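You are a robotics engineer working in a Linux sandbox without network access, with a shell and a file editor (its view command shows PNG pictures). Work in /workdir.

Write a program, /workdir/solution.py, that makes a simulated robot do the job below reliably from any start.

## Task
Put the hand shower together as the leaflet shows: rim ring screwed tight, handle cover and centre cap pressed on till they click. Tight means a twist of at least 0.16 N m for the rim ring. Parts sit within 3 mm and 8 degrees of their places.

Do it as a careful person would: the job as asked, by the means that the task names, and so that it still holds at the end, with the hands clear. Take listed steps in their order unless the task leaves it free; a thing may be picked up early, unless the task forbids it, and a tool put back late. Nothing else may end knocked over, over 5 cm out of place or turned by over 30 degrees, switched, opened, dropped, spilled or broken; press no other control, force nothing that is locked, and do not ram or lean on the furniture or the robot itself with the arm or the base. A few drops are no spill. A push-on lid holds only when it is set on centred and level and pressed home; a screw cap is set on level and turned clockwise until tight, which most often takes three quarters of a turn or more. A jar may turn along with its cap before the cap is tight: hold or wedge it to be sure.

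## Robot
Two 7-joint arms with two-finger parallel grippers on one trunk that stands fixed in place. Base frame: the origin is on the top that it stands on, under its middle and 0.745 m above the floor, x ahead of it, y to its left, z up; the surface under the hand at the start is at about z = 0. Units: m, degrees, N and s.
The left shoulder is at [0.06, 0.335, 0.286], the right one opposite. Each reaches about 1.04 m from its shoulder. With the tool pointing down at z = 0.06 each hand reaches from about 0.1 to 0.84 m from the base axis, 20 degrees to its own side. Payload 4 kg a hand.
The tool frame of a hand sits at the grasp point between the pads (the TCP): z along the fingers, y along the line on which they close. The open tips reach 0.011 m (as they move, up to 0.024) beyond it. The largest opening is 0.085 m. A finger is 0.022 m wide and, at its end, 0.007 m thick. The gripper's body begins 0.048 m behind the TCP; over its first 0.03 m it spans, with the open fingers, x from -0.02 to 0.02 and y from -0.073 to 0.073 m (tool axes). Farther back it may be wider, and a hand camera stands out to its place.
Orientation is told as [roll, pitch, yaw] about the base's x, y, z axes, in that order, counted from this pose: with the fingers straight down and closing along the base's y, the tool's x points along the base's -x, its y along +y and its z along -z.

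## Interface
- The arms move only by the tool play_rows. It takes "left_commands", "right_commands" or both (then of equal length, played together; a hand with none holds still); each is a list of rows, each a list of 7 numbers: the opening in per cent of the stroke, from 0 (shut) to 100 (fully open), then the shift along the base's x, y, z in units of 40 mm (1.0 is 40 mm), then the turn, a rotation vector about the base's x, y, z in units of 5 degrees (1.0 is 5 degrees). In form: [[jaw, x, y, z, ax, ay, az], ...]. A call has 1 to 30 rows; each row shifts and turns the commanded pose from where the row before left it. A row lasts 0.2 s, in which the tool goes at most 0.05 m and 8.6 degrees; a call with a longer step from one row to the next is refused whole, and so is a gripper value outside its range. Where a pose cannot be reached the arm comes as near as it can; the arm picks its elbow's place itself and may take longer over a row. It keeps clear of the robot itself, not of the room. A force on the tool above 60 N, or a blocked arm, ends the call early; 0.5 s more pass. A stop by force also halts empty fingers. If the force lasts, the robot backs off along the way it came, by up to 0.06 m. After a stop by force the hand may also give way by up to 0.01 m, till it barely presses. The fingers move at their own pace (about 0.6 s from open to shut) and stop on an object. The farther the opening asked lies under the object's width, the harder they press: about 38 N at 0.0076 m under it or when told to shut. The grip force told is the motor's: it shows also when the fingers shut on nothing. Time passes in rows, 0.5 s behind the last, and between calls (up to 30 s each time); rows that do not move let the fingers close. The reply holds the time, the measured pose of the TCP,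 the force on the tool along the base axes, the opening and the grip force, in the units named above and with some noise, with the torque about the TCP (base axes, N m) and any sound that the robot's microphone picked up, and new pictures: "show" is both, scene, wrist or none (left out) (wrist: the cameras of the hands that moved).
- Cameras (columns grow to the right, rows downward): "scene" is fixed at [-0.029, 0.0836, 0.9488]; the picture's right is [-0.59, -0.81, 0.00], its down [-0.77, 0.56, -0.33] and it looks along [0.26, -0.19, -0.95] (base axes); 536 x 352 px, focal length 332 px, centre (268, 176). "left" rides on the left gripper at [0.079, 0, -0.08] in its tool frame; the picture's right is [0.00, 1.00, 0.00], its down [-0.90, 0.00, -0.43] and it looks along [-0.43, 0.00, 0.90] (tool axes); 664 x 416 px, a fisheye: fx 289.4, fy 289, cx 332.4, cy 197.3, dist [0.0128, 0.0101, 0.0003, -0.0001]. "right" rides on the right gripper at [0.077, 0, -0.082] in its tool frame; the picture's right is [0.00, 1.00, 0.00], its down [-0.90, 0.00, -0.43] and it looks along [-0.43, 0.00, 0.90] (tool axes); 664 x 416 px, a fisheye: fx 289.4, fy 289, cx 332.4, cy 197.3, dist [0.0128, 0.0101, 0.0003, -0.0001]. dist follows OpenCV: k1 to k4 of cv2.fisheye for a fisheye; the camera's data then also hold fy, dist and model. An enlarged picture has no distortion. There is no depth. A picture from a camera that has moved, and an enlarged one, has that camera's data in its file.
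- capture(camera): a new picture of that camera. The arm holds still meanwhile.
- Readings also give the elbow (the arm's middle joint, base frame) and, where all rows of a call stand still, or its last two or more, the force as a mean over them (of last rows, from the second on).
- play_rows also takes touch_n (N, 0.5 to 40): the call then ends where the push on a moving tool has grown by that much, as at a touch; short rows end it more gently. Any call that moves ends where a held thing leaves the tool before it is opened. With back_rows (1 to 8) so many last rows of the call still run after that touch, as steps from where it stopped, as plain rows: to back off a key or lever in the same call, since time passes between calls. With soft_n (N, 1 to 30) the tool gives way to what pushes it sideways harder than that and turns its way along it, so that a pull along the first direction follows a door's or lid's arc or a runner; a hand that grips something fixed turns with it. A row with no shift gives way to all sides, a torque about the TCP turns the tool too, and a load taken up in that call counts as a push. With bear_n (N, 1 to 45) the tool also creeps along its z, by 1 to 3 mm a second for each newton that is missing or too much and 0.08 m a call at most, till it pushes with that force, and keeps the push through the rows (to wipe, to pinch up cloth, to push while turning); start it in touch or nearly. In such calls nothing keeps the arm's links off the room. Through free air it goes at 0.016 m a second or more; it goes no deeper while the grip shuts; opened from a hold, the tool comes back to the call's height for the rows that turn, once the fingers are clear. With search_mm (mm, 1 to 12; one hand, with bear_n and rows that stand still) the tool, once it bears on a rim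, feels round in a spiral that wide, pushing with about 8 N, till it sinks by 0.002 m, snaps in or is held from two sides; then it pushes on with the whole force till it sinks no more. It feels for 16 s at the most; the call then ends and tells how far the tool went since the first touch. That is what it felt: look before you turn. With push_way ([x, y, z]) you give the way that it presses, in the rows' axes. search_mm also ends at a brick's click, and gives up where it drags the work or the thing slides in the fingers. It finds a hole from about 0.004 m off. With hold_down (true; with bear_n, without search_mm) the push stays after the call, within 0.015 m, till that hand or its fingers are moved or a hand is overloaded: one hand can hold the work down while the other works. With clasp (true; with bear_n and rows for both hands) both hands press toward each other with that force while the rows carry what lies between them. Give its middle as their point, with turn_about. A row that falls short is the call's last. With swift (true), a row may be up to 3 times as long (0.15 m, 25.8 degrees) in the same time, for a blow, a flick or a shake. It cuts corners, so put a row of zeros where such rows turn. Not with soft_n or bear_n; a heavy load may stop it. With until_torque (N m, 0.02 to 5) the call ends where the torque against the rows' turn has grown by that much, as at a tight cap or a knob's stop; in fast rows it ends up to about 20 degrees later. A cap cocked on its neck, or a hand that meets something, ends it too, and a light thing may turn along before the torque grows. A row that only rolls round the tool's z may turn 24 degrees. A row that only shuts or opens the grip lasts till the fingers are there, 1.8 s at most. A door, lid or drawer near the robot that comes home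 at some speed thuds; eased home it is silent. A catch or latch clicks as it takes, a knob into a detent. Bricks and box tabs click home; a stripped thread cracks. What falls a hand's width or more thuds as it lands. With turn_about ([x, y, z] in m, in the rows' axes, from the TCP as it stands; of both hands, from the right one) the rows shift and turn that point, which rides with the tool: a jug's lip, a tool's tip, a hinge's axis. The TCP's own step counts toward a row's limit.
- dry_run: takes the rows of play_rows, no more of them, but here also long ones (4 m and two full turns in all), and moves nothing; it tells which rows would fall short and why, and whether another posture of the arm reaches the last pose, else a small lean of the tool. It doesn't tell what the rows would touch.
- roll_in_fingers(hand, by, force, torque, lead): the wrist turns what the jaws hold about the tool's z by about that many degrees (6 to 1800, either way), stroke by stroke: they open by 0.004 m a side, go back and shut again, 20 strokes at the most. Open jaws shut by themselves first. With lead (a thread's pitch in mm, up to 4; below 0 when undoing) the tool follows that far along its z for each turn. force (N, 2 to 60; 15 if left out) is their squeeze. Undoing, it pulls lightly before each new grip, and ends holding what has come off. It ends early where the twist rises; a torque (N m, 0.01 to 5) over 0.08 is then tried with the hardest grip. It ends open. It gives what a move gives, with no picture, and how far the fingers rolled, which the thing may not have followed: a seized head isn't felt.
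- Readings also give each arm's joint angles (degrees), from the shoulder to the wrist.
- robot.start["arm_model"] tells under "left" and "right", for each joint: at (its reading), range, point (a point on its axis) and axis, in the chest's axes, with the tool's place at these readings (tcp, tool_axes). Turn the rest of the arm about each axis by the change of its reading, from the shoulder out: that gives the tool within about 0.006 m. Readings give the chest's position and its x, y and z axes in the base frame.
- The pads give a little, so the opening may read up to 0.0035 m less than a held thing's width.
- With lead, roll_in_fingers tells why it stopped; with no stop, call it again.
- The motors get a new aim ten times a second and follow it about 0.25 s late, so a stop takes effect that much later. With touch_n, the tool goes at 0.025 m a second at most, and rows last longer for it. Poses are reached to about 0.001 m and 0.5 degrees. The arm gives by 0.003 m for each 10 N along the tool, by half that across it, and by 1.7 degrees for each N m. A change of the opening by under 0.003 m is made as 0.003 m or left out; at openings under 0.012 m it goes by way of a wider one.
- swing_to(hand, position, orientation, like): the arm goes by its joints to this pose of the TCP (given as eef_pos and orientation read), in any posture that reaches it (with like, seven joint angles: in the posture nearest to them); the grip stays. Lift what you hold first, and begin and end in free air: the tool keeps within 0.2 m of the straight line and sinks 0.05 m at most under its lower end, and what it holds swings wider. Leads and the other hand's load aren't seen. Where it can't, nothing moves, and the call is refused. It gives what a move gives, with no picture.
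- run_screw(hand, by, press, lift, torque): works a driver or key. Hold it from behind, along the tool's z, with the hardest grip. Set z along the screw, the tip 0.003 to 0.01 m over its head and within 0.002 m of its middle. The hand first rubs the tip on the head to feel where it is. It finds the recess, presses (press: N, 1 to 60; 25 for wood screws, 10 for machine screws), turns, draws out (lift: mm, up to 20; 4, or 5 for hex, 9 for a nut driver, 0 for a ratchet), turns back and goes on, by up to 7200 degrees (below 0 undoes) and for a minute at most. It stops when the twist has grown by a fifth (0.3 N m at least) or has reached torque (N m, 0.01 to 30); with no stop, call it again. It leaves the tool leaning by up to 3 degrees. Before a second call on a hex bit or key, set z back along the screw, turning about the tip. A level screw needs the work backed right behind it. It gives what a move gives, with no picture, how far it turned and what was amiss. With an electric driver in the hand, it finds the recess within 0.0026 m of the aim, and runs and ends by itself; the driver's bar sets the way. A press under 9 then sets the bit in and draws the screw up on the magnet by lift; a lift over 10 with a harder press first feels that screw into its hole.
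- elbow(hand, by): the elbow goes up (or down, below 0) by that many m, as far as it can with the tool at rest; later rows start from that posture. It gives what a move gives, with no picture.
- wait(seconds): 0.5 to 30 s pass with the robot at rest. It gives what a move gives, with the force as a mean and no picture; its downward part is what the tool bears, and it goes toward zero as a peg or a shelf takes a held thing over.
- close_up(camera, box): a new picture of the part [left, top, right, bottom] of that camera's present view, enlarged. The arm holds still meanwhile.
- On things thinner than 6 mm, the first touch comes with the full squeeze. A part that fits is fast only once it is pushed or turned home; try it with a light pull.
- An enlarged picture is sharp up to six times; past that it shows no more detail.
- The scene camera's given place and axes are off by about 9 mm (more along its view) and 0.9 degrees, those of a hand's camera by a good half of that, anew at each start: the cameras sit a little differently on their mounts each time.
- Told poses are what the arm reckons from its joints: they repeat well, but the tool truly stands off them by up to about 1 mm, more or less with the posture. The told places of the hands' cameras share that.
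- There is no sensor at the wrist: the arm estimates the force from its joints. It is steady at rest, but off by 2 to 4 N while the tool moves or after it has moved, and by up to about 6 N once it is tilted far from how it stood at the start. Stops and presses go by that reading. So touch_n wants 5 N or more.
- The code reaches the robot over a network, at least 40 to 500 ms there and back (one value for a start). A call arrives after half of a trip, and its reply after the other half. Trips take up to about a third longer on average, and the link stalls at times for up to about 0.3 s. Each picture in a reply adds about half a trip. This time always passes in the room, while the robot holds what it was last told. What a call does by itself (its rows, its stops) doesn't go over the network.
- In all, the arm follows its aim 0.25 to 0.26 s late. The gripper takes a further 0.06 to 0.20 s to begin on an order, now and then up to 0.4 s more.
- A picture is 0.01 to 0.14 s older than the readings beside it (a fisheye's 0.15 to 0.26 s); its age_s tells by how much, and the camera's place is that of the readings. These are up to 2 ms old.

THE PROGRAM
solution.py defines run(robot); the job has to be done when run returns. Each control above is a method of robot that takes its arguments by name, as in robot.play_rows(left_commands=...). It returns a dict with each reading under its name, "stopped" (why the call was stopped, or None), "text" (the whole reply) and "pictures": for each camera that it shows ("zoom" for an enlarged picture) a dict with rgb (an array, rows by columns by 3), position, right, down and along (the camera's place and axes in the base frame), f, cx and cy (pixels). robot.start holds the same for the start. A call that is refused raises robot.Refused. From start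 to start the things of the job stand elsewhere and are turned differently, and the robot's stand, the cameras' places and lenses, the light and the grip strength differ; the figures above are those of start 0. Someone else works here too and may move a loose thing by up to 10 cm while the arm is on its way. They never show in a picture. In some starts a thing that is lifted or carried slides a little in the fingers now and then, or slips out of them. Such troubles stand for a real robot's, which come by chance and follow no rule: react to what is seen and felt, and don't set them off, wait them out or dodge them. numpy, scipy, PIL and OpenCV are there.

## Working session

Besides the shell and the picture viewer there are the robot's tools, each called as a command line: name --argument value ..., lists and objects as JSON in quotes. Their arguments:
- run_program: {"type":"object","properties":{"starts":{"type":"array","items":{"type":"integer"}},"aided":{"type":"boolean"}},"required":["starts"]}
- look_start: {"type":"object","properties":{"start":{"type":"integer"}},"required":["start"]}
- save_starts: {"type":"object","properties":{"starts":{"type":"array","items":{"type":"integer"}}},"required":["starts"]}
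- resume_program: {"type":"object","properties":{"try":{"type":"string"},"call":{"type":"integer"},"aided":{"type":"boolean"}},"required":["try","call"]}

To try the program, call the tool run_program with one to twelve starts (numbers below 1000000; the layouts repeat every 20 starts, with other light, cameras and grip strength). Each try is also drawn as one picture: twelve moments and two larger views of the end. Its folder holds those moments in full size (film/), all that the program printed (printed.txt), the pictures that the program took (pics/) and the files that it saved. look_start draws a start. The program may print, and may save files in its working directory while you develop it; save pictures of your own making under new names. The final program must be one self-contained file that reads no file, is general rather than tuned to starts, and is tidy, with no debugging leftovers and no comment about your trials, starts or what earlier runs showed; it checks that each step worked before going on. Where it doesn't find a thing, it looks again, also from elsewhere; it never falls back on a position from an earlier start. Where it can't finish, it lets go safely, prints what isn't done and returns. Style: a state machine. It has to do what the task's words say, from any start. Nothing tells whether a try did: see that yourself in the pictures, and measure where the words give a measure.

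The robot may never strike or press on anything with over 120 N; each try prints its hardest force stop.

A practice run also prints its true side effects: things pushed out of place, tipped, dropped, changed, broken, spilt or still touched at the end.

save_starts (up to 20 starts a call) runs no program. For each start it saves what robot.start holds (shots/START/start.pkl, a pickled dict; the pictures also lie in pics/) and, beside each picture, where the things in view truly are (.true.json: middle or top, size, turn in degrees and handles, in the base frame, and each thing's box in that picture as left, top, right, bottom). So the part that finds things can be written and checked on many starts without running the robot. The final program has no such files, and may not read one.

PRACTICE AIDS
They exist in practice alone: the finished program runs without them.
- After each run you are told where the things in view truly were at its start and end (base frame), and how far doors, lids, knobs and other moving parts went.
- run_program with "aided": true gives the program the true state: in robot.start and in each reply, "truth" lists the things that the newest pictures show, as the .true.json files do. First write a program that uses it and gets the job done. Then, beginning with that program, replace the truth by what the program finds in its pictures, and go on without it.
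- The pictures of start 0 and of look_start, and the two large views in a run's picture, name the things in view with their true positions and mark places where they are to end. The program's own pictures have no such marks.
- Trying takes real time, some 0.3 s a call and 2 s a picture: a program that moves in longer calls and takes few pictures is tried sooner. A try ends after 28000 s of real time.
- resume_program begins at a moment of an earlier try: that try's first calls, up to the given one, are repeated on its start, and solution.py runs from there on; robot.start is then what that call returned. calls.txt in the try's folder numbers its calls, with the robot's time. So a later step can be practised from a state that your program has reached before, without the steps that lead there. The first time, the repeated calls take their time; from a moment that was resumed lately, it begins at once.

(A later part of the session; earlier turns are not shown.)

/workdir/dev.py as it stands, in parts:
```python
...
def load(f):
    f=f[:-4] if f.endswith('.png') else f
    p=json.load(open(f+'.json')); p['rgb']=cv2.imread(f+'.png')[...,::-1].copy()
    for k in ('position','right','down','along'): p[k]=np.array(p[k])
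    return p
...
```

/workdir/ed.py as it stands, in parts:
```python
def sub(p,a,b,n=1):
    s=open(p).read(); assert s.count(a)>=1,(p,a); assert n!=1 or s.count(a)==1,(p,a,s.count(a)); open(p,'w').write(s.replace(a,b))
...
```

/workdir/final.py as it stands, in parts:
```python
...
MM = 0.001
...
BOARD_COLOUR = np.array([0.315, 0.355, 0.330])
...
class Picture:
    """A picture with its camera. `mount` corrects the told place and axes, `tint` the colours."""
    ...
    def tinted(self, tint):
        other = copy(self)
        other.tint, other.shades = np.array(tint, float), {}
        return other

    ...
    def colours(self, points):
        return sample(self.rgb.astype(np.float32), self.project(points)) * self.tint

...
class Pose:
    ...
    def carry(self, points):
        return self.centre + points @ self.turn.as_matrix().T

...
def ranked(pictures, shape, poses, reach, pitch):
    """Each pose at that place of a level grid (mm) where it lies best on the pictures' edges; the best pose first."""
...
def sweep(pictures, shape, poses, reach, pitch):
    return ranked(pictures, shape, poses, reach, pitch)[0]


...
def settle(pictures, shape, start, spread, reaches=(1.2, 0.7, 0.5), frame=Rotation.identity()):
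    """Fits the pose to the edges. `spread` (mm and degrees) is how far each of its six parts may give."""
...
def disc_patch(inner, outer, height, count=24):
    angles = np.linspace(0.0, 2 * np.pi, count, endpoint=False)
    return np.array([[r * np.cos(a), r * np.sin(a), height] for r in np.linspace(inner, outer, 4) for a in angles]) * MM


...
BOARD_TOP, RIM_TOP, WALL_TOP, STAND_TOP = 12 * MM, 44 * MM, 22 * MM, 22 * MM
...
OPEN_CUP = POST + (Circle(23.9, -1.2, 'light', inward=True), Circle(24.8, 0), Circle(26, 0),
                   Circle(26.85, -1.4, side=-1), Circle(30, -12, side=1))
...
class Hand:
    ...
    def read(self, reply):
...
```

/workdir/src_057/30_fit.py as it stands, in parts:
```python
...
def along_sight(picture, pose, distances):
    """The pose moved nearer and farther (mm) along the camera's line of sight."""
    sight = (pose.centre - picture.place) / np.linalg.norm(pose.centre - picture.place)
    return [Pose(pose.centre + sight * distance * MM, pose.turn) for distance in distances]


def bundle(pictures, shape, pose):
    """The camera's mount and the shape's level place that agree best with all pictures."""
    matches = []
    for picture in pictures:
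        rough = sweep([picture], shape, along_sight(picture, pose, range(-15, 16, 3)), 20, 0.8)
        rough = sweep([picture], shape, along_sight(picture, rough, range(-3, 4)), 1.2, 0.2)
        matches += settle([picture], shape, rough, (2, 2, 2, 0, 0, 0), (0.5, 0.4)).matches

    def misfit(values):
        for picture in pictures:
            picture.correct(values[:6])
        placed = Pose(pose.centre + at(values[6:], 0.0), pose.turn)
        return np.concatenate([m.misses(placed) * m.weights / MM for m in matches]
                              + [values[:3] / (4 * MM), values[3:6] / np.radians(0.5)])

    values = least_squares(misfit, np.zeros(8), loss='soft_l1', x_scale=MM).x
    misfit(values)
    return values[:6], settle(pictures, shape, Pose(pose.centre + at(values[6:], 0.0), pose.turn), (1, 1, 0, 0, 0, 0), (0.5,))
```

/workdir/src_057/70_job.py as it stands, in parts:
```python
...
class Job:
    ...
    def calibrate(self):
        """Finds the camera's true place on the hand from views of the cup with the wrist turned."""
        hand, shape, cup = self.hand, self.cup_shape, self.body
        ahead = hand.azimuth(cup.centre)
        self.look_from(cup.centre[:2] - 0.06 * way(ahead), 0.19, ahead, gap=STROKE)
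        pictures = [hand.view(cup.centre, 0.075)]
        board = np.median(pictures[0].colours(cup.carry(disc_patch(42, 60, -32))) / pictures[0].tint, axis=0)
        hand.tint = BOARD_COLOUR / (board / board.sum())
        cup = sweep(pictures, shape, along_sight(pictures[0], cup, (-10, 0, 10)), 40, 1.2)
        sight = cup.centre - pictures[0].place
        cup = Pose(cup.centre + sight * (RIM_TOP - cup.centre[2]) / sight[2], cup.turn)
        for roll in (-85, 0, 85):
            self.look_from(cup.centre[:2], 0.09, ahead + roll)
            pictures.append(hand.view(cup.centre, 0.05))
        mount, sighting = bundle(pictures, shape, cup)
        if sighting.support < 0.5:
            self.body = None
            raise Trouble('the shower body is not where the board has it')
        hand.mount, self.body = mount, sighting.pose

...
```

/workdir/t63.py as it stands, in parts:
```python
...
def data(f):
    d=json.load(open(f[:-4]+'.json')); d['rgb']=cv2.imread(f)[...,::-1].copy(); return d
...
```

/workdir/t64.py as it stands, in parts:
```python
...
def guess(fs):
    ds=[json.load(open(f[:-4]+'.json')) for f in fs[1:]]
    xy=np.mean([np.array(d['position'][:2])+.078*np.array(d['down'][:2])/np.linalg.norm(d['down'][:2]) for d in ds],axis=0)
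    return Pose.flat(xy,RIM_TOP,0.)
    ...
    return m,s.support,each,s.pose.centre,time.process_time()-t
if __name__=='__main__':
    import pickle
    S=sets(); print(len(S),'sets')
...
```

```bash
cd /workdir && cat src/40_things.py
```

```text
# ---------------------------------------------------------------- the things (mm)

def disc_patch(inner, outer, height, count=24):
    angles = np.linspace(0.0, 2 * np.pi, count, endpoint=False)
    return np.array([[r * np.cos(a), r * np.sin(a), height] for r in np.linspace(inner, outer, 4) for a in angles]) * MM


def bar_patch(length, width, height):
    return np.array([[u, v, height] for u in np.linspace(-length, length, 24) for v in np.linspace(-width, width, 5)]) * MM


def slab(length, profile):
    return np.array([[u, side * v, z] for u in (-length, length) for side in (-1, 1) for v, z in profile], float)


@dataclass(frozen=True, eq=False)
class Kind:
    """A thing: how it looks, how it is held and where it belongs. Heights are those of its middle."""
    name: str
    shape: tuple            # its edges
    patch: np.ndarray       # points of its top ...
    shade: str              # ... which have this shade
    sure: float = 0.0       # the share of its edges that a good fit finds
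    size: tuple = (0, 0, 0)
    depth: float = 0.0      # how far below its middle the fingertips go
    entry: float = 0.0      # the height at which it can first meet the body
    entered: float = 0.0    # below this it has found its way in
    seat: float = 0.0
    probe: float = 0.0      # the opening at which the fingertips feel its top
    clicks: bool = False
    patterned: bool = False     # its top has vanes, holes or nozzles, and its underside is plain
    shaded: tuple = ()      # where they differ: its edges in the shadow of the hand, ...
    sloping: tuple = ()     # ... when it slopes, ...
    underside: tuple = ()   # ... and when it lies upside down

    @property
    def long(self):
        return self.size[0] > self.size[1]


BOARD = Kind('board', (Outline(slab(290, [(125, -0.1), (125, 0)]), 'board'),), bar_patch(270, 110, 0), 'board')
CARTRIDGE = Kind(
    'bead cartridge',
    (Outline(drum(8.45, 32, 39.3, axis=0), 'orange', 60), Outline(drum(8.45, -39.3, -32, axis=0), 'orange', 60),
     Outline(drum(7.5, -39.3, 39.3, axis=0), 'orange', 40)),
    bar_patch(37, 4, 7), 'orange', sure=0.45, size=(79, 17, 17), depth=4.0, entry=44.0, entered=29.0, seat=24.5)
COVER_ROOF = slab(40, [(12.7, 3.5), (11.7, 6), (9.7, 7)])
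COVER = Kind(
    'handle cover', (Outline(COVER_ROOF, 'sky'),),
    bar_patch(36, 8, 7), 'sky', sure=0.7, size=(81, 26, 14), depth=4.0, entry=42.5, entered=36.5, seat=30.0,
    clicks=True, shaded=(Outline(COVER_ROOF, 'pale sky'),),
    underside=tuple(edge for side in (-1, 1) for edge in (
        Line((40 * side, 12.9 * side, 7), (-40 * side, 12.9 * side, 7), 'pale sky'), Line((-38, 9.7 * side, 7), (38, 9.7 * side, 7)),
        Line((40.1 * side, -12.4, 7), (40.1 * side, -10.2, 7), count=6), Line((40.1 * side, 10.2, 7), (40.1 * side, 12.4, 7), count=6),
        Line((40.1 * side, -7, -4.2), (40.1 * side, 7, -4.2), count=14))))
WHEEL = Kind(
    'swirl wheel',
    (Outline(drum(23, -4, 3.6), 'blue'), Circle(21, 4, 'light', inward=True), Circle(4.8, 4, 'light', inward=True)),
    disc_patch(7, 20, 3), 'blue', sure=0.6, size=(46, 46, 8), depth=1.2, entry=58.5, entered=51.0, seat=22.0, probe=12.5,
    patterned=True)
SPREADER = Kind(
    'spreader plate',
    (Outline(drum(23.05, -3.6, 4), 'green'), Circle(23.1, 4, side=1), Circle(4.7, 3.8, 'light', inward=True)),
    disc_patch(7, 21, 4), 'green', sure=0.7, size=(46, 46, 8), depth=1.2, entry=58.5, entered=51.0, seat=30.0, probe=12.5,
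    patterned=True)
NOZZLE = Kind(
    'nozzle plate', (Circle(22.95, 6), Circle(21.25, 6), Circle(7.25, 6), Circle(4.5, 5, 'light', inward=True)),
    disc_patch(7, 20, 6), 'grey', sure=0.7, size=(46, 46, 12), depth=3.0, entry=60.5, entered=53.0, seat=40.0, probe=16.0,
    patterned=True)
SEAL = Kind(
    'rim seal', (Outline(drum(30, -1, 1.4), 'red'), Circle(27, 0.5, 'red', inward=True)),
    disc_patch(28.2, 28.8, 1.5), 'orange', sure=0.6, size=(59, 59, 4), depth=2.3, entry=50.0, entered=51.0, seat=34.0)
RING = Kind(
    'rim ring', (Circle(20.8, 6.3), Circle(28.3, 6.5), Circle(29.75, 4.3), Circle(29.8, -6.5, side=1)),
    disc_patch(22.5, 27, 6.5), 'grey', sure=0.65, size=(60, 60, 13), depth=3.0, entry=52.5, entered=49.0, seat=43.0, probe=43.0,
    sloping=(Outline(drum(29.8, -6.5, 4.5), 'any', 90), Circle(20.8, 6.3), Circle(28.3, 6.5), Circle(29.75, 4.3, side=1)),
    underside=(Circle(29.8, 6.3), Circle(27.2, 6.5), Circle(20.8, -4.5), Circle(29.75, -4.3, side=1)))
CAP_BODY = np.vstack([drum(8.95, -5.6, 4.1), drum(5.5, -6, 5.4)])
CAP = Kind(
    'centre cap', (Circle(9.05, 4.1, 'light'), Circle(9.1, -5.8, side=1)),
    disc_patch(1, 6, 5), 'grey', sure=0.8, size=(18, 18, 12), depth=3.0, entry=60.5, entered=56.0, seat=53.0,
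    clicks=True, shaded=(Circle(9.05, 4.1), Circle(9.1, -5.8, side=1)),
    sloping=(Outline(CAP_BODY, 'any', 70), Circle(9.05, 4.1), Circle(9.05, 2, side=1)),
    underside=(Outline(-CAP_BODY, 'any', 70), Circle(5.4, 6), Circle(4.4, 5), Circle(8.8, 5.8, side=1), Circle(9.05, -2, side=1)))
PARTS = (CARTRIDGE, COVER, WHEEL, SPREADER, NOZZLE, SEAL, RING, CAP)
# From afar the thin seal blurs with what it lies on.
DISTANT = {SEAL: replace(SEAL, shape=(Circle(31.5, 0, 'pale red'), Circle(24, 0, 'pale red', inward=True)), shade='pale red')}

# The body's frame lies in the middle of the cup's rim, with the board's axes.
BOARD_TOP, RIM_TOP, WALL_TOP, STAND_TOP = 12 * MM, 44 * MM, 22 * MM, 22 * MM
CUP_ON_BOARD, STAND_ON_BOARD, CHANNEL_ON_BODY = (-35, -20), (-225, -45), (96.3, 0)
SEAL_WALL_RADIUS, SEAL_WALL = 27.1 * MM, 4.5 * MM
POST = (Circle(4.03, 8.8, 'light'), Circle(2.85, 10.5))
OPEN_CUP = POST + (Circle(23.9, -1.2, 'light', inward=True), Circle(24.8, 0), Circle(26, 0),
                   Circle(26.85, -1.4, side=-1), Circle(30, -12, side=1))
RINGED_CUP = POST + (Circle(20.8, 5.3), Circle(28.3, 5.5), Circle(29.75, 3.3))
SEATED_SEAL = SEAL.shape[:1]    # the cup's rim hides its inner edge
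CHANNEL = (tuple(Line((-36, v, 0), (36, v, 0)) for v in (-12.9, -9.8, 9.8, 12.9))
           + tuple(Line((u, v - 0.9, 0), (u, v + 0.9, 0), count=8) for u in (-40.8, 40.8) for v in (-11.35, 11.35)))


def likeness(picture, kind, pose):
    """How well the patch of a thing at this pose has its shade, from 0 to 1."""
    return float(sample(picture.shade(kind.shade), picture.project(pose.carry(kind.patch))).mean())


class Plan(Picture):
    """A level plane in a picture, as seen from straight above."""

    def __init__(self, picture, frame, half, pitch):
        self.frame, self.pitch, self.eye = frame, pitch, picture.place
        self.middle = np.rint(np.array(half) / pitch)
        columns, rows = np.meshgrid(*(np.arange(2 * n + 1) for n in self.middle))
        self.points = frame.carry(np.stack([columns - self.middle[0], self.middle[1] - rows, 0 * rows], axis=-1) * pitch)
        self.place = frame.centre + [0.0, 0.0, 1000.0]
        self.shown = picture.shows(picture.project(self.points))
        self.rgb = (picture.colours(self.points) * self.shown[..., None]).astype(np.float32)
        self.tint, self.shades = np.ones(3), {}

    def distance(self, xy):
        return np.linalg.norm(self.points[..., :2] - xy[:2], axis=2)

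    def project(self, points):
        return self.middle + self.frame.local(points)[..., :2] * [1.0, -1.0] / self.pitch

    def at_height(self, xy, z):
        """Where a point lies that shows at this place, but is at another height."""
        return self.eye[:2] + (xy - self.eye[:2]) * (self.eye[2] - z) / (self.eye[2] - self.frame.centre[2])

    def cloth(self, margin):
        """The places that something blue covers which is larger than any part, with a margin (mm)."""
        def square(size):
            return np.ones((1 + round(size * MM / self.pitch),) * 2, np.uint8)

        blue = (self.shade('pale sky')[..., 0] > 0.5).astype(np.uint8)
        return cv2.dilate(cv2.erode(blue, square(54)), square(54 + 2 * margin)) > 0

    def gather(self, image, pixels, values):
        """At each place, the mean of the image times the values, at these pixels counted from the middle."""
        offsets = np.rint(pixels - self.middle).astype(int)
        size = np.abs(offsets).max()
        total = 0.0
        for channel in range(image.shape[2]):
            kernel = np.zeros((2 * size + 1, 2 * size + 1), np.float32)
            np.add.at(kernel, (offsets[:, 1] + size, offsets[:, 0] + size), values[:, channel])
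            total += cv2.filter2D(image[..., channel].astype(np.float32), -1, kernel, borderType=cv2.BORDER_CONSTANT)
        return total / len(pixels)

    def blot(self, kind, allowed):
        """The middle of the largest patch of a thing's shade, however the thing lies. None if there is none."""
        shade = self.shade(kind.shade)[..., 0] * (allowed & self.shown)
        mass = blurred(shade, 0.4 * kind.size[0] * MM / self.pitch)
        peak = self.points[np.unravel_index(mass.argmax(), mass.shape)]
        weights = shade * (self.distance(peak) < 0.65 * kind.size[0] * MM)
        if weights.sum() * (self.pitch / MM) ** 2 < 0.35 * kind.size[0] * kind.size[2]:
            return None
        return np.tensordot(weights, self.points, 2)[:2] / weights.sum()

    def search(self, kind, yaws, allowed=True, count=3):
        """The likeliest places of a thing, best first, as (score, xy, yaw)."""
        fields = {name: edge_field(self.shade(name), 1.3, name != 'any') for name in {e.shade for e in kind.shape}}
        maps = []
        for yaw in yaws:
            pose = Pose.flat(self.frame.centre, self.frame.centre[2], yaw)
            edges = []
            for edge in kind.shape:
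                _, pixels, normals = traced(self, edge, pose)
                if len(pixels):
                    edges.append(self.gather(fields[edge.shade], pixels, keyed(normals, edge.shade)))
            patch = self.gather(self.shade(kind.shade), self.project(pose.carry(kind.patch)), np.ones((len(kind.patch), 1)))
            maps.append(np.maximum(np.mean(edges, axis=0), 0.0) * patch * allowed)
        score, turned = np.max(maps, axis=0), np.argmax(maps, axis=0)
        found = []
        for _ in range(count):
            place = np.unravel_index(score.argmax(), score.shape)
            found.append((float(score[place]), self.points[place][:2], float(yaws[turned[place]])))
            score[self.distance(self.points[place]) < 25 * MM] = 0.0
        return found


def turned(pose, angles, axis=(0.0, 0.0, 1.0)):
    return [Pose(pose.centre, Rotation.from_rotvec(np.multiply(axis, a), degrees=True) * pose.turn) for a in angles]


def pattern(picture, kind, pose):
    """How much the brightness varies round that face of a disc which the picture shows."""
    face = np.copysign(kind.size[2] / 2, pose.local(picture.place)[2])
    light = sample(picture.shade('light'), picture.project(pose.carry(disc_patch(11, 17, face, 120)))).reshape(-1, 120)
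    return float(np.abs(light - gaussian_filter1d(light, 4, mode='wrap')).mean(axis=1).max())


def facing(picture, pose):
    """The cosine of the angle between a thing's up direction and the way to the camera."""
    eye = pose.local(picture.place)
    return eye[2] / np.linalg.norm(eye)


def either_side(pictures, kind, shape, fit):
    """Runs the fit for the thing's top and for its underside, and returns the one that the pictures show."""
    sighting = fit(shape)
    if kind.underside:
        other = fit(kind.underside)
        overturned = other.support + 0.22 * (kind is CAP and facing(pictures[0], other.pose) > 0.7) > sighting.support
        sighting = other if overturned else sighting
    else:
        picture = max(pictures, key=lambda option: abs(facing(option, sighting.pose)))
        overturned = kind.patterned and (pattern(picture, kind, sighting.pose) > 0.06) != (facing(picture, sighting.pose) > 0)
    return replace(sighting, pose=Pose(sighting.pose.centre, sighting.pose.turn * about_z(0.0, (180.0 * overturned, 0.0))))


def fit_flat(picture, kind, guess):
    """Fits a thing that lies level at the guessed height."""
    def fit(shape):
        rough = sweep([picture], shape, turned(guess, range(-12, 13, 3) if kind.long else [0]), 18, 1.0)
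        rough = sweep([picture], shape, turned(rough, range(-2, 3) if kind.long else [0]), 3, 0.3)
        return settle([picture], shape, rough, (2, 2, 0, 0, 0, 3 if kind.long else 0), (0.8, 0.5))

    return either_side([picture], kind, kind.shape, fit)


def fit_tilted(pictures, kind, guess, possible):
    """Fits a thing at any height and slope, from pictures taken from different places."""
    if kind.long:
        slopes = [Pose(guess.centre, about_z(guess.yaw + turn, (roll, pitch))) for turn, pitch, roll
                  in product(range(-12, 13, 6), range(-36, 37, 12), (0,) if kind is CARTRIDGE else (0, -40, 40))]
    else:
        slopes = [guess] + [pose for tilt in range(15, 91, 15) for a in np.linspace(0, 360, 6 + tilt // 5, endpoint=False)
                            for pose in turned(guess, [tilt], at(way(a), 0.0))]
    poses = [pose for slope in slopes for pose in along_sight(pictures[0], slope, range(-42, 19, 6))]
    spread = (5, 5, 5, 20 * (kind is COVER), 15, 8) if kind.long else (5, 5, 5, 15, 15, 0)

    def fit(shape):
        starts = {}
        for rough in ranked(pictures, shape, poses, 15, 1.25 if kind is CAP else 1.9):
            slope = (round(rough.tilt / 15), round(bearing(rough.up) / 60) % 6 * (rough.tilt > 5))
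            if slope not in starts and len(starts) < 20 and (possible(rough) or not starts):
                starts[slope] = rough
        sightings = [settle(pictures, shape, rough, spread, (2.5, 1.5, 1.0, 0.7, 0.5), rough.turn) for rough in starts.values()]
        return max((replace(one, support=one.support * possible(one.pose)) for one in sightings), key=lambda one: one.support)

    return either_side(pictures, kind, kind.sloping or kind.shape, fit)
```

```bash
cd /workdir && export OMP_NUM_THREADS=1 OPENBLAS_NUM_THREADS=1 && time python3 t63.py src; python3 - <<'E'
import pickle,numpy as np
S,R=pickle.load(open('/tmp/cal_src.pkl','rb'))
for fs,(m,sup,each,c,t) in zip(S,R): print(fs[0][5:-9].replace('/pics',''),np.round(m[:3]*1000,1).tolist(),np.round(np.degrees(m[3:]),2).tolist(),'sup %.2f'%sup,np.round(each,2).tolist(),'%.1fs'%t)
M=np.array([r[0] for r in R]); print(M[:,:3].std(0)*1000, np.degrees(M[:,3:].std(0)), M[:,:3].mean(0)*1000)
E
```

```text
   view [328.4, -135.0, 58.8] [329.5, -135.4, 63.0] sup 0.84 cam [6.8, -59.9, 202.4]
   view [327.6, -130.7, 56.8] [327.6, -131.6, 56.7] sup 0.50 cam [2.1, 22.1, 137.3]
   view [327.4, -132.9, 56.8] [327.6, -133.3, 59.7] sup 0.51 cam [-1.7, 22.2, 134.1]
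   view [329.7, -132.4, 56.9] [330.2, -132.7, 59.4] sup 0.54 cam [0.0, 17.0, 132.1]
057_start194 mount [-0.7, -7.2, 15.4] [-0.78, -0.12, 0.5] cup [328.2, -132.2, 44.0] sup 0.54 [0.56, 0.54, 0.52, 0.55]
   view [330.4, -132.4, 44.0] [330.2, -132.1, 41.1] sup 0.84 cam [0.8, -86.1, 213.5]
   view [327.6, -133.1, 41.4] [327.5, -133.4, 41.3] sup 0.92 cam [3.8, 10.7, 149.1]
   view [329.6, -132.6, 41.4] [329.6, -132.7, 41.4] sup 0.96 cam [1.3, 16.5, 151.8]
   view [329.0, -130.6, 41.4] [329.3, -130.7, 41.5] sup 0.93 cam [-5.3, 14.2, 150.5]
057_start190 mount [0.9, 2.8, -1.8] [0.17, -0.02, 0.49] cup [328.3, -131.9, 44.0] sup 0.91 [0.85, 0.91, 0.96, 0.93]
056_start200/012 [2.5, -4.6, 1.2] [-0.33, 0.02, 0.15] sup 0.88 [0.84, 0.82, 0.93, 0.94] 6.4s
056_start200/029 [-2.7, 3.8, -2.5] [0.48, 0.26, 0.41] sup 0.86 [0.86, 0.9, 0.84, 0.86] 6.3s
056_start220/012 [-0.6, 0.7, -0.4] [-0.22, -0.08, -0.4] sup 0.91 [0.87, 0.86, 0.95, 0.95] 6.2s
056_start220/029 [0.8, -2.6, -0.4] [0.29, 0.01, -0.41] sup 0.88 [0.86, 0.91, 0.85, 0.89] 6.5s
056_start240/012 [2.7, 8.1, 4.8] [-0.13, -0.1, -0.0] sup 0.91 [0.87, 0.87, 0.93, 0.95] 6.5s
056_start240/029 [-3.3, 3.1, 2.2] [0.08, -0.15, -0.55] sup 0.90 [0.9, 0.94, 0.88, 0.89] 6.4s
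056_start260/012 [7.6, 1.7, -0.6] [0.14, 0.56, -0.04] sup 0.91 [0.92, 0.89, 0.91, 0.91] 6.8s
056_start260/029 [-3.4, 2.5, 11.5] [-0.51, -0.38, -0.03] sup 0.88 [0.91, 0.92, 0.85, 0.86] 6.4s
056_start280/012 [-3.3, 5.9, 0.0] [0.13, -0.09, -0.13] sup 0.87 [0.81, 0.86, 0.9, 0.93] 6.0s
056_start280/031 [-2.7, -4.1, -6.8] [-0.19, 0.06, 0.4] sup 0.89 [0.88, 0.92, 0.87, 0.88] 6.3s
056_start300/012 [-2.2, -4.0, -6.0] [-0.09, -0.25, -0.12] sup 0.89 [0.84, 0.85, 0.93, 0.93] 6.4s
056_start300/029 [0.1, 4.4, -2.3] [0.18, 0.03, -0.13] sup 0.90 [0.88, 0.93, 0.9, 0.9] 6.3s
057_start190/012 [0.9, 2.8, -1.8] [0.16, -0.03, 0.49] sup 0.91 [0.85, 0.91, 0.96, 0.93] 6.1s
057_start190/266 [1.5, -1.6, 1.5] [-0.29, -0.14, 0.15] sup 0.75 [0.47, 0.81, 0.89, 0.84] 6.1s
057_start191/012 [-5.0, 1.1, -0.4] [0.09, -0.04, 0.36] sup 0.88 [0.82, 0.88, 0.93, 0.88] 5.5s
057_start191/031 [3.0, 3.3, 1.0] [0.12, -0.15, 0.45] sup 0.90 [0.86, 0.98, 0.93, 0.84] 6.2s
057_start192/012 [-2.8, -4.4, 7.2] [-0.11, 0.07, 0.04] sup 0.90 [0.85, 0.85, 0.95, 0.94] 6.4s
057_start193/012 [2.6, 2.8, -1.8] [-0.67, 0.5, 0.56] sup 0.84 [0.8, 0.84, 0.83, 0.91] 6.0s
057_start194/012 [-0.6, -6.8, 16.5] [-0.68, -0.35, 0.14] sup 0.59 [0.8, 0.49, 0.46, 0.64] 5.1s
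057_start194/030 [5.5, 2.2, 3.1] [-0.2, 0.15, -0.1] sup 0.90 [0.84, 0.97, 0.92, 0.86] 6.1s
057_start195/012 [-3.4, 3.4, -2.9] [0.07, -0.02, 0.39] sup 0.88 [0.78, 0.88, 0.92, 0.92] 5.8s
057_start195/069 [-1.6, 4.9, -0.4] [0.18, 0.1, 0.34] sup 0.88 [0.85, 0.91, 0.9, 0.85] 5.2s
057_start196/012 [0.2, -4.6, -7.6] [-0.17, 0.2, 0.26] sup 0.84 [0.74, 0.81, 0.88, 0.92] 6.2s
057_start203/012 [-7.7, 0.1, 1.3] [0.19, -0.52, -0.74] sup 0.90 [0.84, 0.91, 0.9, 0.96] 5.4s
057_start203/031 [3.6, 1.9, -11.6] [0.16, -0.18, -0.29] sup 0.88 [0.8, 0.95, 0.93, 0.83] 4.9s
057_start205/012 [1.8, 7.6, 2.8] [0.22, 0.25, 1.01] sup 0.90 [0.88, 0.89, 0.91, 0.91] 5.4s
057_start205/030 [-0.9, 7.9, 2.7] [0.18, 0.01, -0.06] sup 0.89 [0.85, 0.93, 0.91, 0.85] 4.8s
057_start208/012 [-3.2, -5.1, 8.6] [-0.22, 0.06, -0.63] sup 0.91 [0.86, 0.91, 0.93, 0.94] 4.8s
057_start208/290 [2.8, -0.9, -6.4] [0.42, 0.25, 0.54] sup 0.81 [0.74, 0.89, 0.8, 0.8] 5.2s
057_start320/012 [2.3, -1.0, 1.7] [0.02, -0.08, -0.54] sup 0.88 [0.85, 0.82, 0.93, 0.92] 4.9s
057_start320/115 [2.9, -1.8, -0.7] [-0.12, 0.25, 0.02] sup 0.87 [0.82, 0.9, 0.86, 0.89] 5.2s
057_start340/012 [-2.9, 1.5, -0.2] [-0.02, 0.16, 0.38] sup 0.84 [0.84, 0.82, 0.78, 0.92] 5.2s
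057_start340/122 [-5.6, 7.3, -12.7] [-0.08, 0.03, 0.84] sup 0.87 [0.85, 0.91, 0.86, 0.85] 4.7s
[3.33171226 4.06261855 5.76377337] [0.2687781  0.22348892 0.41040997] [-0.3326616   1.06857619  0.00624157]Traceback (most recent call last):
  File "/workdir/t63.py", line 23, in <module>
    for run in ('057_start194','057_start190','057_start191'): calib(run,(12,14,17,19),(.3288,-.1308),-45)
                                                               ~~~~~^^^^^^^^^^^^^^^^^^^^^^^^^^^^^^^^^^^^^^
  File "/workdir/t63.py", line 13, in calib
    ps+=[pic(run,n,None,tint) for n in ns[1:]]
         ~~~^^^^^^^^^^^^^^^^^
  File "/workdir/t63.py", line 6, in pic
    def pic(run,n,mount=None,tint=None): return Picture(data(glob.glob(f'runs/{run}/pics/{n:03d}_*.png')[0]),mount,tint)
                                                             ~~~~~~~~~~~~~~~~~~~~~~~~~~~~~~~~~~~~~~~~~~~^^^
IndexError: list index out of range

real	0m21.321s
user	0m21.084s
sys	0m0.220s
```

```bash
cd /workdir && cat src/50_hand.py; cat ed.py lg.sh
```

```text
# ---------------------------------------------------------------- the hands

STROKE = 85.3 * MM
REACH = (0.243, 0.715)
ELBOW_ROOM = 0.172
WRIST = 0.334       # from the fingertips to the wrist
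HIGH_Z = 0.36
TRAVEL_Z = 0.105
CLEAR_Z = 0.07
TOUCH = 6.0         # N
TIGHT = 0.4         # N m
PITCH = 2.0         # mm


def tip_length(gap):
    """How far the fingertips reach beyond the TCP at this opening."""
    return np.sqrt(0.0571 ** 2 - (gap / 2 - 0.0049) ** 2) - 0.0322


class Hand:
    """One arm with the tool pointing down, or leaning. Its `tool` frame has x toward the camera and z up."""

    def __init__(self, robot, side):
        self.robot, self.side = robot, side
        self.sign = 1.0 if side == 'left' else -1.0
        self.shoulder = np.array([0.06, 0.335 * self.sign])
        self.jaw, self.lean = 100.0, UPRIGHT
        self.snapped = False
        self.parked = False
        self.mount, self.tint = None, None
        self.read(robot.start)
        self.resync()
        self.lens = Picture(robot.start['pictures'][side])
        self.eye = self.tool.local(self.lens.place)
        self.eye_axes = self.tool.turn.inv().as_matrix() @ self.lens.axes

    def read(self, reply):
        self.text = reply['text']
        self.place = np.array(reply[self.side + '_eef_pos'], float)
        told = Rotation.from_euler('xyz', reply[self.side + '_orientation'], degrees=True)
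        self.turn = told * about_z(180.0)
        self.tool = Pose(self.place, self.turn)
        self.push = reply[self.side + '_contact_force'][2]
        self.gap = reply[self.side + '_finger_gap']
        self.snapped = self.snapped or bool(re.search(r'heard:.*(snap|click)', self.text))

    def resync(self):
        self.aim, self.aim_turn = self.place.copy(), self.turn

    def refresh(self):
        """Reads the arm anew, as it may have moved in a call that failed."""
        self.read(self.robot.wait(seconds=0.5))
        self.resync()

    def trim(self):
        """In free air, takes the measured height for the commanded one: stops at a touch let the two drift apart."""
        if abs(self.place[2] - self.aim[2]) > MM:
            self.aim[2] = self.place[2]

    @property
    def heading(self):
        return self.tool.yaw

    @property
    def tips(self):
        return self.place[2] - tip_length(self.gap)

    def span(self, xy):
        return float(np.linalg.norm(xy[:2] - self.shoulder))

    def azimuth(self, xy):
        return bearing(xy[:2] - self.shoulder)

    def roll(self, xy, heading):
        """The wrist's turn from its middle, where the camera points away from the shoulder."""
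        return wrap(heading - self.azimuth(xy))

    def within(self, xy, near=REACH[0], far=REACH[1]):
        """The nearest place that lies in this band around the shoulder."""
        return self.shoulder + np.clip(self.span(xy), near, far) * way(self.azimuth(xy))

    def aloof(self, xy):
        """The nearest place where the hand can turn without meeting the other arm."""
        other = self.shoulder * [1.0, -1.0]
        return other + max(np.linalg.norm(xy[:2] - other), ELBOW_ROOM) * way(bearing(xy[:2] - other))

    def play(self, poses, **options):
        """Runs through (place, turn) poses, one a row. Returns why it ended early, or None.

        From a pose that is out of reach it backs off a little the way it came.
        """
        trail = [(self.aim.copy(), self.aim_turn)] + poses
        for first in range(0, len(poses), 30):
            start, rows = self.aim.copy(), []
            for place, turn in poses[first:first + 30]:
                spin = (turn * self.aim_turn.inv()).as_rotvec(degrees=True)
                rows.append([float(x) for x in (self.jaw, *((place - self.aim) / 0.04), *(spin / 5.0))])
                self.aim, self.aim_turn = np.array(place, float), turn
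            reply = self.robot.play_rows(**{self.side + '_commands': rows}, **options)
            self.read(reply)
            line, short = self.aim - start, re.search(r'out of reach.*?row (\d+)', self.text)
            if "lies on the row's line" in self.text and np.linalg.norm(line) > 0:
                line /= np.linalg.norm(line)
                self.aim = start + line * ((self.place - start) @ line)
                return reply['stopped']
            if reply['stopped'] or short:
                self.resync()
                if not reply['stopped']:
                    self.play(trail[:first + int(short.group(1))][::-1][:min(3, len(poses) - 1)])
                return reply['stopped'] or 'out of reach'
        return None

    def move(self, xy=None, z=None, heading=None, gap=None, lean=None, step=0.035, rest=0, **options):
        """A straight move that bends round the shoulders; the wrist turns the way that keeps it off its limit."""
        goal = at(self.aim if xy is None else xy, self.aim[2] if z is None else z)
        if gap is not None:
            self.jaw = float(np.clip(100.0 * gap / STROKE, 0.0, 100.0))
        if lean is not None:
            self.lean = lean
        angles = self.aim_turn.as_euler('ZYX', degrees=True)
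        now, leaning = angles[0], angles[:0:-1]
        swing, tip = 0.0, self.lean - leaning
        if heading is not None:
            swing = (wrap(self.azimuth(goal) - self.azimuth(self.aim))
                     + self.roll(goal, heading) - self.roll(self.aim, now))
        nearest = min(self.span(self.aim), self.span(goal), REACH[0] + 0.02)
        route = [(*self.aim, 0.0)]
        for share in np.linspace(0.0, 1.0, 60):
            place = self.aim + (goal - self.aim) * share
            bent = self.within(place, nearest, np.inf)
            route.append((*(bent if heading is None else self.aloof(bent)), place[2], share))
        route = np.array(route + [(*goal, 1.0)])
        legs = np.diff(route, axis=0)
        rows = np.maximum(np.linalg.norm(legs[:, :3], axis=1) / step, legs[:, 3] * (abs(swing) + np.abs(tip).sum()) / 8.3)
        marks = np.cumsum(np.append(0.0, rows + 1e-9))
        stops = interp1d(marks, route, axis=0)(np.linspace(0.0, marks[-1], 1 + int(max(1, np.ceil(marks[-1] - 1e-3))))[1:])
        poses = [(stop[:3], about_z(now + swing * stop[3], leaning + tip * stop[3])) for stop in stops]
        return self.play(poses + poses[-1:] * rest, **options)

    def arrive(self, xy, z):
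        """A short move, repeated with the remaining miss added until the hand is over the place."""
        stop = self.move(xy, z, step=0.012, rest=1)
        for _ in range(4):
            miss = xy - self.place[:2]
            if stop or (np.linalg.norm(miss) < 0.25 * MM and abs(z - self.place[2]) <= MM):
                break
            self.trim()
            stop = self.move(self.aim[:2] + miss, z, rest=1)
        return stop

    def lower(self, z, step=1.5 * MM, force=TOUCH):
        """Goes down to this height, or till it touches. Returns whether it touched."""
        return bool(self.move(z=z, step=step, touch_n=force))

    def grip(self, gap):
        return self.move(gap=gap, rest=3)

    def screw(self, degrees):
        """Turns what lies between the fingers along the ring's thread. Returns how far they rolled."""
        self.read(self.robot.roll_in_fingers(hand=self.side, by=degrees, force=25.0, torque=TIGHT * (1 + (degrees < 0)),
                                             lead=float(np.copysign(PITCH, degrees))))
        self.resync()
        self.jaw = min(100.0, 100.0 * self.gap / STROKE) * (degrees > 0)
        rolled = re.search(r'fingers rolled: (-?[\d.]+)', self.text)
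        return abs(float(rolled.group(1))) if rolled else 0.0

    def swing(self, xy, heading):
        """Goes by the joints to a high pose, with the elbow up and in the arm's own plane."""
        span, rise, upper, fore = self.span(xy), HIGH_Z + 0.0235, 0.4208, 0.3143
        far = np.hypot(span, rise)
        elbow = np.degrees(np.arccos(np.clip((far ** 2 - upper ** 2 - fore ** 2) / (2 * upper * fore), -1, 1)))
        lean = np.degrees(np.arctan2(span, rise)
                          - np.arccos(np.clip((far ** 2 + upper ** 2 - fore ** 2) / (2 * upper * far), -1, 1)))
        like = (-self.sign * self.azimuth(xy), lean, 0.0, elbow, 0.0, 180.0 - lean - elbow,
                -self.sign * self.roll(xy, heading))
        self.read(self.robot.swing_to(hand=self.side, position=[float(x) for x in at(xy, HIGH_Z)],
                                      orientation=[0.0, 0.0, float(wrap(heading + 180.0))],
                                      like=[float(q) for q in like]))
        self.aim, self.aim_turn, self.lean = at(xy, HIGH_Z), about_z(heading), UPRIGHT
        if np.linalg.norm(self.place - self.aim) > 4 * MM:
            self.resync()
        self.parked = False

    def park(self):
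        if not self.parked:
            self.move(self.within(self.aim, far=0.6), HIGH_Z)
            outward = 50.0 * self.sign
            self.swing(self.shoulder + 0.32 * way(outward), outward)
            self.parked = True

    def view(self, centre=None, radius=None):
        """A picture of the whole view, or an enlarged one of a ball in the room."""
        if centre is None:
            return Picture(self.robot.capture(camera=self.side)['pictures'][self.side], self.mount, self.tint)
        lens = self.lens
        lens.told_place, lens.told_axes = self.tool.carry(self.eye), self.turn.as_matrix() @ self.eye_axes
        lens.correct(self.mount)
        middle = lens.project(centre)
        half = max(lens.f * np.arctan(radius / np.linalg.norm(centre - lens.place)), 40.0)
        size = np.array(lens.rgb.shape[1::-1])
        low = np.clip(middle - half, 0, size - 60)
        high = np.clip(middle + half, low + 60, size)
        reply = self.robot.close_up(camera=self.side, box=[int(x) for x in (*low, *high)])
        return Picture(reply['pictures']['zoom'], self.mount, self.tint)
def sub(p,a,b,n=1):
    s=open(p).read(); assert s.count(a)>=1,(p,a); assert n!=1 or s.count(a)==1,(p,a,s.count(a)); open(p,'w').write(s.replace(a,b))
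def between(p,a,b,new):
    s=open(p).read(); i=s.index(a); j=s.index(b,i) if b else len(s); open(p,'w').write(s[:i]+new+s[j:])
C,I,F,T,H,P,J,D=['/workdir/src/'+n+'.py' for n in '10_core 20_picture 30_fit 40_things 50_hand 60_plan 70_job 90_dev'.split()]
#!/bin/sh
# lg.sh run_start pattern [width]
grep -vE "^\[[0-9]+ [0-9]+s\] +(fit|lower|play_rows|swing_to|roll_in)" runs/$1/log.txt | sed -E 's/\.0([],])/\1/g; s/, /,/g; s/bead cartridge/CART/; s/handle cover/COVER/; s/swirl wheel/WHEEL/; s/spreader plate/SPR/; s/nozzle plate/NOZ/; s/rim seal/SEAL/; s/rim ring/RING/; s/centre cap/CAP/' | grep -E "$2" | cut -c1-${3:-190}
```

```bash
cd /workdir && rm -rf src_try && cp -r src src_try && python3 - <<'E'
from ed import sub
F='/workdir/src_try/30_fit.py'; J='/workdir/src_try/70_job.py'
sub(F,"along_sight(picture, pose, range(-15, 16, 3)), 20, 0.8)","along_sight(picture, pose, range(-33, 34, 3)), 28, 0.8)")
sub(F,"[values[:3] / (4 * MM), values[3:6] / np.radians(0.5)])","[values[:3] / MM / (4, 4, 8), values[3:6] / np.radians(0.5)])")
sub(J,"along_sight(pictures[0], cup, (-10, 0, 10)), 40, 1.2)","along_sight(pictures[0], cup, range(-30, 31, 10)), 50, 1.2)")
E
export OMP_NUM_THREADS=1 OPENBLAS_NUM_THREADS=1; time N=2 python3 t64.py src_try
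```

```text
33 sets
056_start200/012 [2.5, -4.6, 1.2] [-0.33, 0.02, 0.15] sup 0.88 [0.84, 0.82, 0.93, 0.94] [240.4, -25.3] 19.0s
056_start200/029 [-2.7, 3.9, -2.5] [0.48, 0.26, 0.41] sup 0.86 [0.86, 0.9, 0.84, 0.86] [240.5, -25.1] 17.7s
056_start220/012 [-0.6, 0.7, -0.4] [-0.22, -0.08, -0.4] sup 0.91 [0.88, 0.86, 0.95, 0.95] [239.2, -24.9] 17.2s
056_start220/029 [0.7, -2.6, -1.1] [0.25, 0.05, -0.46] sup 0.80 [0.85, 0.84, 0.65, 0.87] [239.9, -24.8] 18.2s
056_start240/012 [2.7, 8.1, 4.8] [-0.13, -0.1, -0.0] sup 0.91 [0.87, 0.87, 0.93, 0.95] [240.7, -24.6] 17.7s
056_start240/029 [-3.3, 3.1, 2.2] [0.08, -0.15, -0.55] sup 0.90 [0.9, 0.94, 0.88, 0.89] [239.5, -26.1] 19.1s
056_start260/012 [3.4, 2.6, -2.4] [0.5, 2.16, -0.74] sup 0.62 [0.45, 0.67, 0.69, 0.68] [240.2, -25.2] 18.2s
056_start260/029 [-3.4, 2.5, 11.5] [-0.51, -0.38, -0.03] sup 0.88 [0.91, 0.92, 0.85, 0.86] [240.0, -25.6] 17.9s
056_start280/012 [-3.3, 5.9, 0.0] [0.13, -0.09, -0.14] sup 0.87 [0.81, 0.86, 0.9, 0.93] [240.0, -24.8] 18.2s
056_start280/031 [-1.5, -4.6, -7.4] [-0.39, -0.4, 0.82] sup 0.82 [0.86, 0.69, 0.87, 0.84] [239.8, -25.4] 16.3s
056_start300/012 [-2.2, -4.0, -6.0] [-0.09, -0.25, -0.12] sup 0.89 [0.84, 0.85, 0.93, 0.93] [239.7, -24.9] 17.8s
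056_start300/029 [0.1, 4.3, -2.3] [0.17, 0.03, -0.13] sup 0.90 [0.88, 0.93, 0.9, 0.9] [239.9, -25.1] 18.6s
057_start190/012 [0.9, 2.8, -1.8] [0.16, -0.03, 0.49] sup 0.91 [0.85, 0.91, 0.96, 0.93] [328.3, -131.9] 18.2s
057_start190/266 [1.5, -1.6, 1.5] [-0.29, -0.14, 0.15] sup 0.75 [0.47, 0.81, 0.89, 0.84] [328.6, -132.1] 18.7s
057_start191/012 [-5.0, 1.0, -0.5] [0.09, -0.05, 0.37] sup 0.88 [0.82, 0.88, 0.93, 0.88] [328.6, -129.1] 15.3s
057_start191/031 [3.0, 3.3, 1.0] [0.12, -0.14, 0.45] sup 0.90 [0.86, 0.98, 0.93, 0.84] [328.6, -130.5] 15.6s
057_start192/012 [-2.8, -4.4, 7.2] [-0.11, 0.07, 0.03] sup 0.90 [0.85, 0.85, 0.95, 0.94] [238.7, -124.8] 18.1s
057_start193/012 [2.6, 2.8, -1.8] [-0.68, 0.49, 0.56] sup 0.85 [0.8, 0.84, 0.84, 0.91] [240.9, -24.9] 18.2s
057_start194/012 [-0.7, -5.1, 18.9] [-0.1, -0.12, -0.01] sup 0.88 [0.85, 0.87, 0.91, 0.89] [328.4, -131.5] 16.3s
057_start194/030 [5.6, 2.2, 3.1] [-0.19, 0.15, -0.1] sup 0.90 [0.84, 0.97, 0.92, 0.86] [327.8, -131.5] 18.9s
057_start195/012 [-3.2, 2.6, -5.4] [-0.23, -0.21, 0.63] sup 0.55 [0.67, 0.36, 0.55, 0.61] [328.7, -130.0] 18.2s
057_start195/069 [-1.6, 4.9, -0.4] [0.18, 0.1, 0.34] sup 0.88 [0.85, 0.91, 0.9, 0.85] [328.3, -130.6] 18.7s
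057_start196/012 [0.1, -4.6, -7.6] [-0.17, 0.2, 0.26] sup 0.84 [0.74, 0.81, 0.88, 0.92] [239.8, -25.2] 18.7s
057_start203/012 [-7.7, 0.1, 1.3] [0.19, -0.52, -0.74] sup 0.90 [0.84, 0.91, 0.9, 0.96] [293.5, -165.9] 17.5s
057_start203/031 [3.6, 1.9, -11.6] [0.16, -0.17, -0.29] sup 0.88 [0.8, 0.95, 0.93, 0.84] [293.7, -165.7] 17.7s
057_start205/012 [1.7, 7.8, 2.5] [0.31, 0.27, 0.73] sup 0.79 [0.48, 0.88, 0.91, 0.9] [328.9, -129.7] 18.7s
057_start205/030 [-0.9, 8.8, 2.2] [0.49, 0.03, -0.14] sup 0.79 [0.46, 0.93, 0.92, 0.84] [329.0, -130.5] 19.0s
057_start208/012 [-3.2, -5.1, 8.6] [-0.22, 0.08, -0.63] sup 0.91 [0.86, 0.91, 0.93, 0.93] [328.2, -130.5] 19.2s
057_start208/290 [2.8, -0.9, -6.4] [0.42, 0.25, 0.54] sup 0.81 [0.74, 0.89, 0.8, 0.8] [327.3, -131.8] 19.5s
057_start320/012 [2.3, -1.1, 1.6] [-0.01, -0.09, -0.56] sup 0.88 [0.85, 0.82, 0.92, 0.92] [239.8, -26.0] 18.4s
057_start320/115 [2.9, -1.8, -0.7] [-0.12, 0.25, 0.02] sup 0.87 [0.82, 0.9, 0.86, 0.88] [240.1, -26.1] 21.0s
057_start340/012 [-2.9, 1.5, -0.2] [-0.03, 0.16, 0.38] sup 0.84 [0.84, 0.82, 0.79, 0.92] [238.2, -24.7] 21.1s
057_start340/122 [-5.6, 7.3, -12.7] [-0.08, 0.03, 0.84] sup 0.87 [0.85, 0.91, 0.86, 0.85] [240.1, -25.0] 17.1s
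real	5m32.940s
user	10m2.790s
sys	0m0.911s
```

```bash
cd /workdir && cat > t65.py <<'E'
exec(open('t64.py').read().split("if __name__=='__main__':\n    import pickle")[0])
import pickle
S,R=pickle.load(open('/tmp/cal_src.pkl','rb'))
def prof(name):
    fs=[f for f in S if name in f[0].replace('/pics','')][0]; i=S.index(fs); cup=guess(fs)
    ps=[Picture(data(f)) for f in fs]; out=[name]
    board=np.median(ps[0].colours(cup.carry(disc_patch(42,60,-32))),axis=0); tint=BOARD_COLOUR/(board/board.sum())
    ps=[ps[0]]+[p.tinted(tint) for p in ps[1:]]
    cup=Pose(R[i][3],cup.turn)
    for p in ps:
        ds=list(range(-33,34,3)); poses=along_sight(p,cup,ds); t=time.process_time()
        rk=ranked([p],OPEN_CUP,poses,20,0.8); t1=time.process_time()-t
        line=[]
        for r in rk[:7]:
            r2=sweep([p],OPEN_CUP,along_sight(p,r,range(-2,3)),1.2,0.2); s=settle([p],OPEN_CUP,r2,(2,2,2,0,0,0),(0.5,0.4))
            line.append('%.0f>%.1f:%.2f'%((r.centre[2]-RIM_TOP)*1e3,(s.pose.centre[2]-RIM_TOP)*1e3,s.support))
        out.append('   '+'  '.join(line)+'  | %.1f %.1fs'%(t1,time.process_time()-t-t1))
    return '\n'.join(out)
if __name__=='__main__':
    with Pool(2) as p:
        for o in p.map(prof,['start194/012','start195/012','start260/012','start205/012','start220/029','start190/266','start208/290','start280/031']): print(o)
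E
export OMP_NUM_THREADS=1 OPENBLAS_NUM_THREADS=1; time python3 t65.py src
```

```text
start194/012
   18>19.0:0.83  21>19.0:0.83  27>23.0:0.59  24>19.0:0.83  15>19.0:0.83  12>14.4:0.53  9>11.4:0.48  | 2.1 0.9s
   18>19.0:0.87  20>19.0:0.87  15>16.6:0.60  13>12.9:0.50  10>12.4:0.48  23>21.2:0.62  8>8.2:0.40  | 2.4 0.9s
   18>18.9:0.91  15>18.7:0.70  20>18.9:0.91  13>15.0:0.53  10>12.1:0.45  23>21.2:0.67  8>8.1:0.43  | 2.4 1.0s
   18>19.2:0.90  16>16.8:0.65  21>19.2:0.90  13>15.3:0.55  10>13.1:0.53  23>21.5:0.66  8>8.5:0.45  | 1.8 0.7s
start195/012
   -6>-4.1:0.78  -3>-4.1:0.78  0>-4.1:0.78  -12>-9.3:0.50  -9>-9.2:0.51  -15>-13.2:0.48  3>1.1:0.54  | 1.8 0.9s
   -5>-3.7:0.89  -8>-3.8:0.78  -3>-3.7:0.89  -10>-10.4:0.46  0>-3.7:0.88  -13>-10.5:0.49  -15>-12.4:0.45  | 2.6 1.1s
   -8>-4.1:0.93  -5>-4.1:0.94  -10>-7.2:0.58  -13>-11.3:0.49  -15>-12.7:0.47  -3>-4.1:0.94  -18>-16.4:0.41  | 2.4 0.8s
   -13>-11.4:0.49  -10>-7.5:0.61  -5>-4.3:0.93  -8>-4.3:0.92  -3>-4.3:0.93  -16>-14.0:0.45  0>-1.5:0.64  | 2.1 0.9s
start260/012
   -27>-26.1:0.53  -24>-26.1:0.53  -21>-22.4:0.47  -30>-29.8:0.42  9>8.3:0.55  6>2.6:0.61  -6>-1.4:0.92  | 1.6 0.6s
   -3>-1.3:0.90  0>-1.3:0.90  -5>-2.4:0.70  -8>-7.5:0.61  -11>-7.6:0.62  3>-1.3:0.88  -13>-11.2:0.47  | 1.6 0.6s
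   -3>-1.0:0.94  -5>-1.2:0.81  -8>-7.3:0.56  0>-1.0:0.94  -10>-8.1:0.54  3>-1.0:0.94  -13>-10.9:0.47  | 1.6 0.6s
   -5>-3.5:0.68  -2>-0.8:0.94  0>-0.8:0.94  -7>-5.0:0.53  -10>-8.5:0.49  2>-0.8:0.94  -12>-10.5:0.45  | 1.7 0.9s
start205/012
   -3>-1.0:0.88  -9>-5.4:0.58  0>-1.0:0.88  3>-1.0:0.88  -12>-10.8:0.48  -6>-1.0:0.87  9>8.6:0.58  | 2.2 0.9s
   0>-0.4:0.89  -5>-3.0:0.64  -3>-0.4:0.89  -8>-6.6:0.61  3>-0.4:0.89  -10>-7.9:0.55  5>2.4:0.70  | 2.3 0.9s
   -3>-0.4:0.92  0>-0.4:0.93  -5>-3.2:0.64  -8>-6.8:0.55  -10>-7.4:0.54  3>-0.4:0.92  -13>-10.9:0.44  | 2.2 0.9s
   -5>-3.2:0.67  -3>-0.4:0.91  0>-0.4:0.90  -8>-5.5:0.57  3>-0.4:0.90  -10>-7.7:0.53  -13>-10.4:0.48  | 2.4 0.9s
start220/029
   6>5.3:0.65  0>1.1:0.85  -3>1.1:0.85  3>1.1:0.85  -6>-3.9:0.57  -9>-6.9:0.52  -12>-9.4:0.58  | 1.5 0.7s
   0>1.5:0.93  3>1.5:0.93  -3>-1.3:0.63  -5>-3.0:0.51  5>4.4:0.67  -8>-5.5:0.50  -10>-9.1:0.38  | 1.6 0.6s
   -5>-2.6:0.55  0>1.3:0.88  -3>1.3:0.87  3>1.3:0.88  -8>-5.9:0.51  5>4.3:0.65  -10>-8.7:0.41  | 1.6 0.7s
   0>0.9:0.88  3>0.9:0.88  -3>0.8:0.85  -5>-5.2:0.51  -8>-5.3:0.50  5>2.6:0.65  -10>-8.0:0.43  | 1.5 0.6s
start190/266
   9>9.7:0.76  12>9.7:0.76  6>5.4:0.64  15>9.8:0.76  3>5.4:0.65  0>1.1:0.74  18>14.4:0.56  | 2.2 0.9s
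   3>0.7:0.87  0>0.7:0.87  5>3.6:0.64  -3>0.6:0.87  -10>-8.8:0.65  -13>-10.9:0.60  8>5.0:0.57  | 2.3 0.9s
   3>1.2:0.90  5>1.8:0.70  0>1.2:0.90  8>5.4:0.53  -3>-1.1:0.67  -5>-2.4:0.59  -10>-8.6:0.64  | 2.3 0.9s
   3>1.1:0.84  0>1.1:0.84  5>2.4:0.66  8>5.5:0.51  -3>1.1:0.84  -10>-9.2:0.61  -8>-9.2:0.62  | 2.4 0.9s
start208/290
   0>-5.0:0.73  -3>-5.0:0.74  3>-0.0:0.68  6>2.4:0.62  9>2.4:0.63  -6>-5.1:0.73  -9>-5.1:0.73  | 1.4 0.6s
   -3>-4.7:0.89  -5>-4.7:0.89  0>-1.5:0.66  -8>-4.7:0.89  3>1.2:0.48  -10>-7.9:0.66  -13>-14.3:0.59  | 1.6 0.7s
   -3>-4.6:0.79  -5>-4.6:0.79  0>-1.6:0.62  -8>-5.1:0.70  3>0.9:0.48  -10>-8.1:0.66  -16>-15.1:0.57  | 1.7 0.7s
   -5>-4.6:0.78  -3>-4.6:0.78  0>-2.2:0.63  -8>-4.6:0.78  3>3.3:0.51  -10>-8.1:0.62  -15>-13.9:0.65  | 1.6 0.6s
start280/031
   -6>-5.1:0.85  -3>-5.1:0.85  0>-1.3:0.62  -12>-5.4:0.62  3>4.5:0.72  -9>-5.1:0.85  -15>-10.4:0.52  | 1.6 0.6s
   -8>-4.8:0.92  -10>-7.7:0.61  -5>-4.8:0.92  -13>-11.3:0.49  -3>-4.8:0.92  -15>-12.3:0.50  0>-1.8:0.63  | 1.9 0.7s
   -10>-8.0:0.61  -13>-11.3:0.49  -5>-4.9:0.87  -8>-4.9:0.87  -16>-13.3:0.49  -3>-4.9:0.87  -18>-16.1:0.44  | 1.7 0.6s
   -8>-4.8:0.90  -5>-4.8:0.90  -10>-7.8:0.58  -13>-11.3:0.53  -3>-4.8:0.90  -15>-12.5:0.50  0>-2.1:0.63  | 1.8 0.6s
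real	0m49.545s
user	1m27.816s
sys	0m0.384s
```

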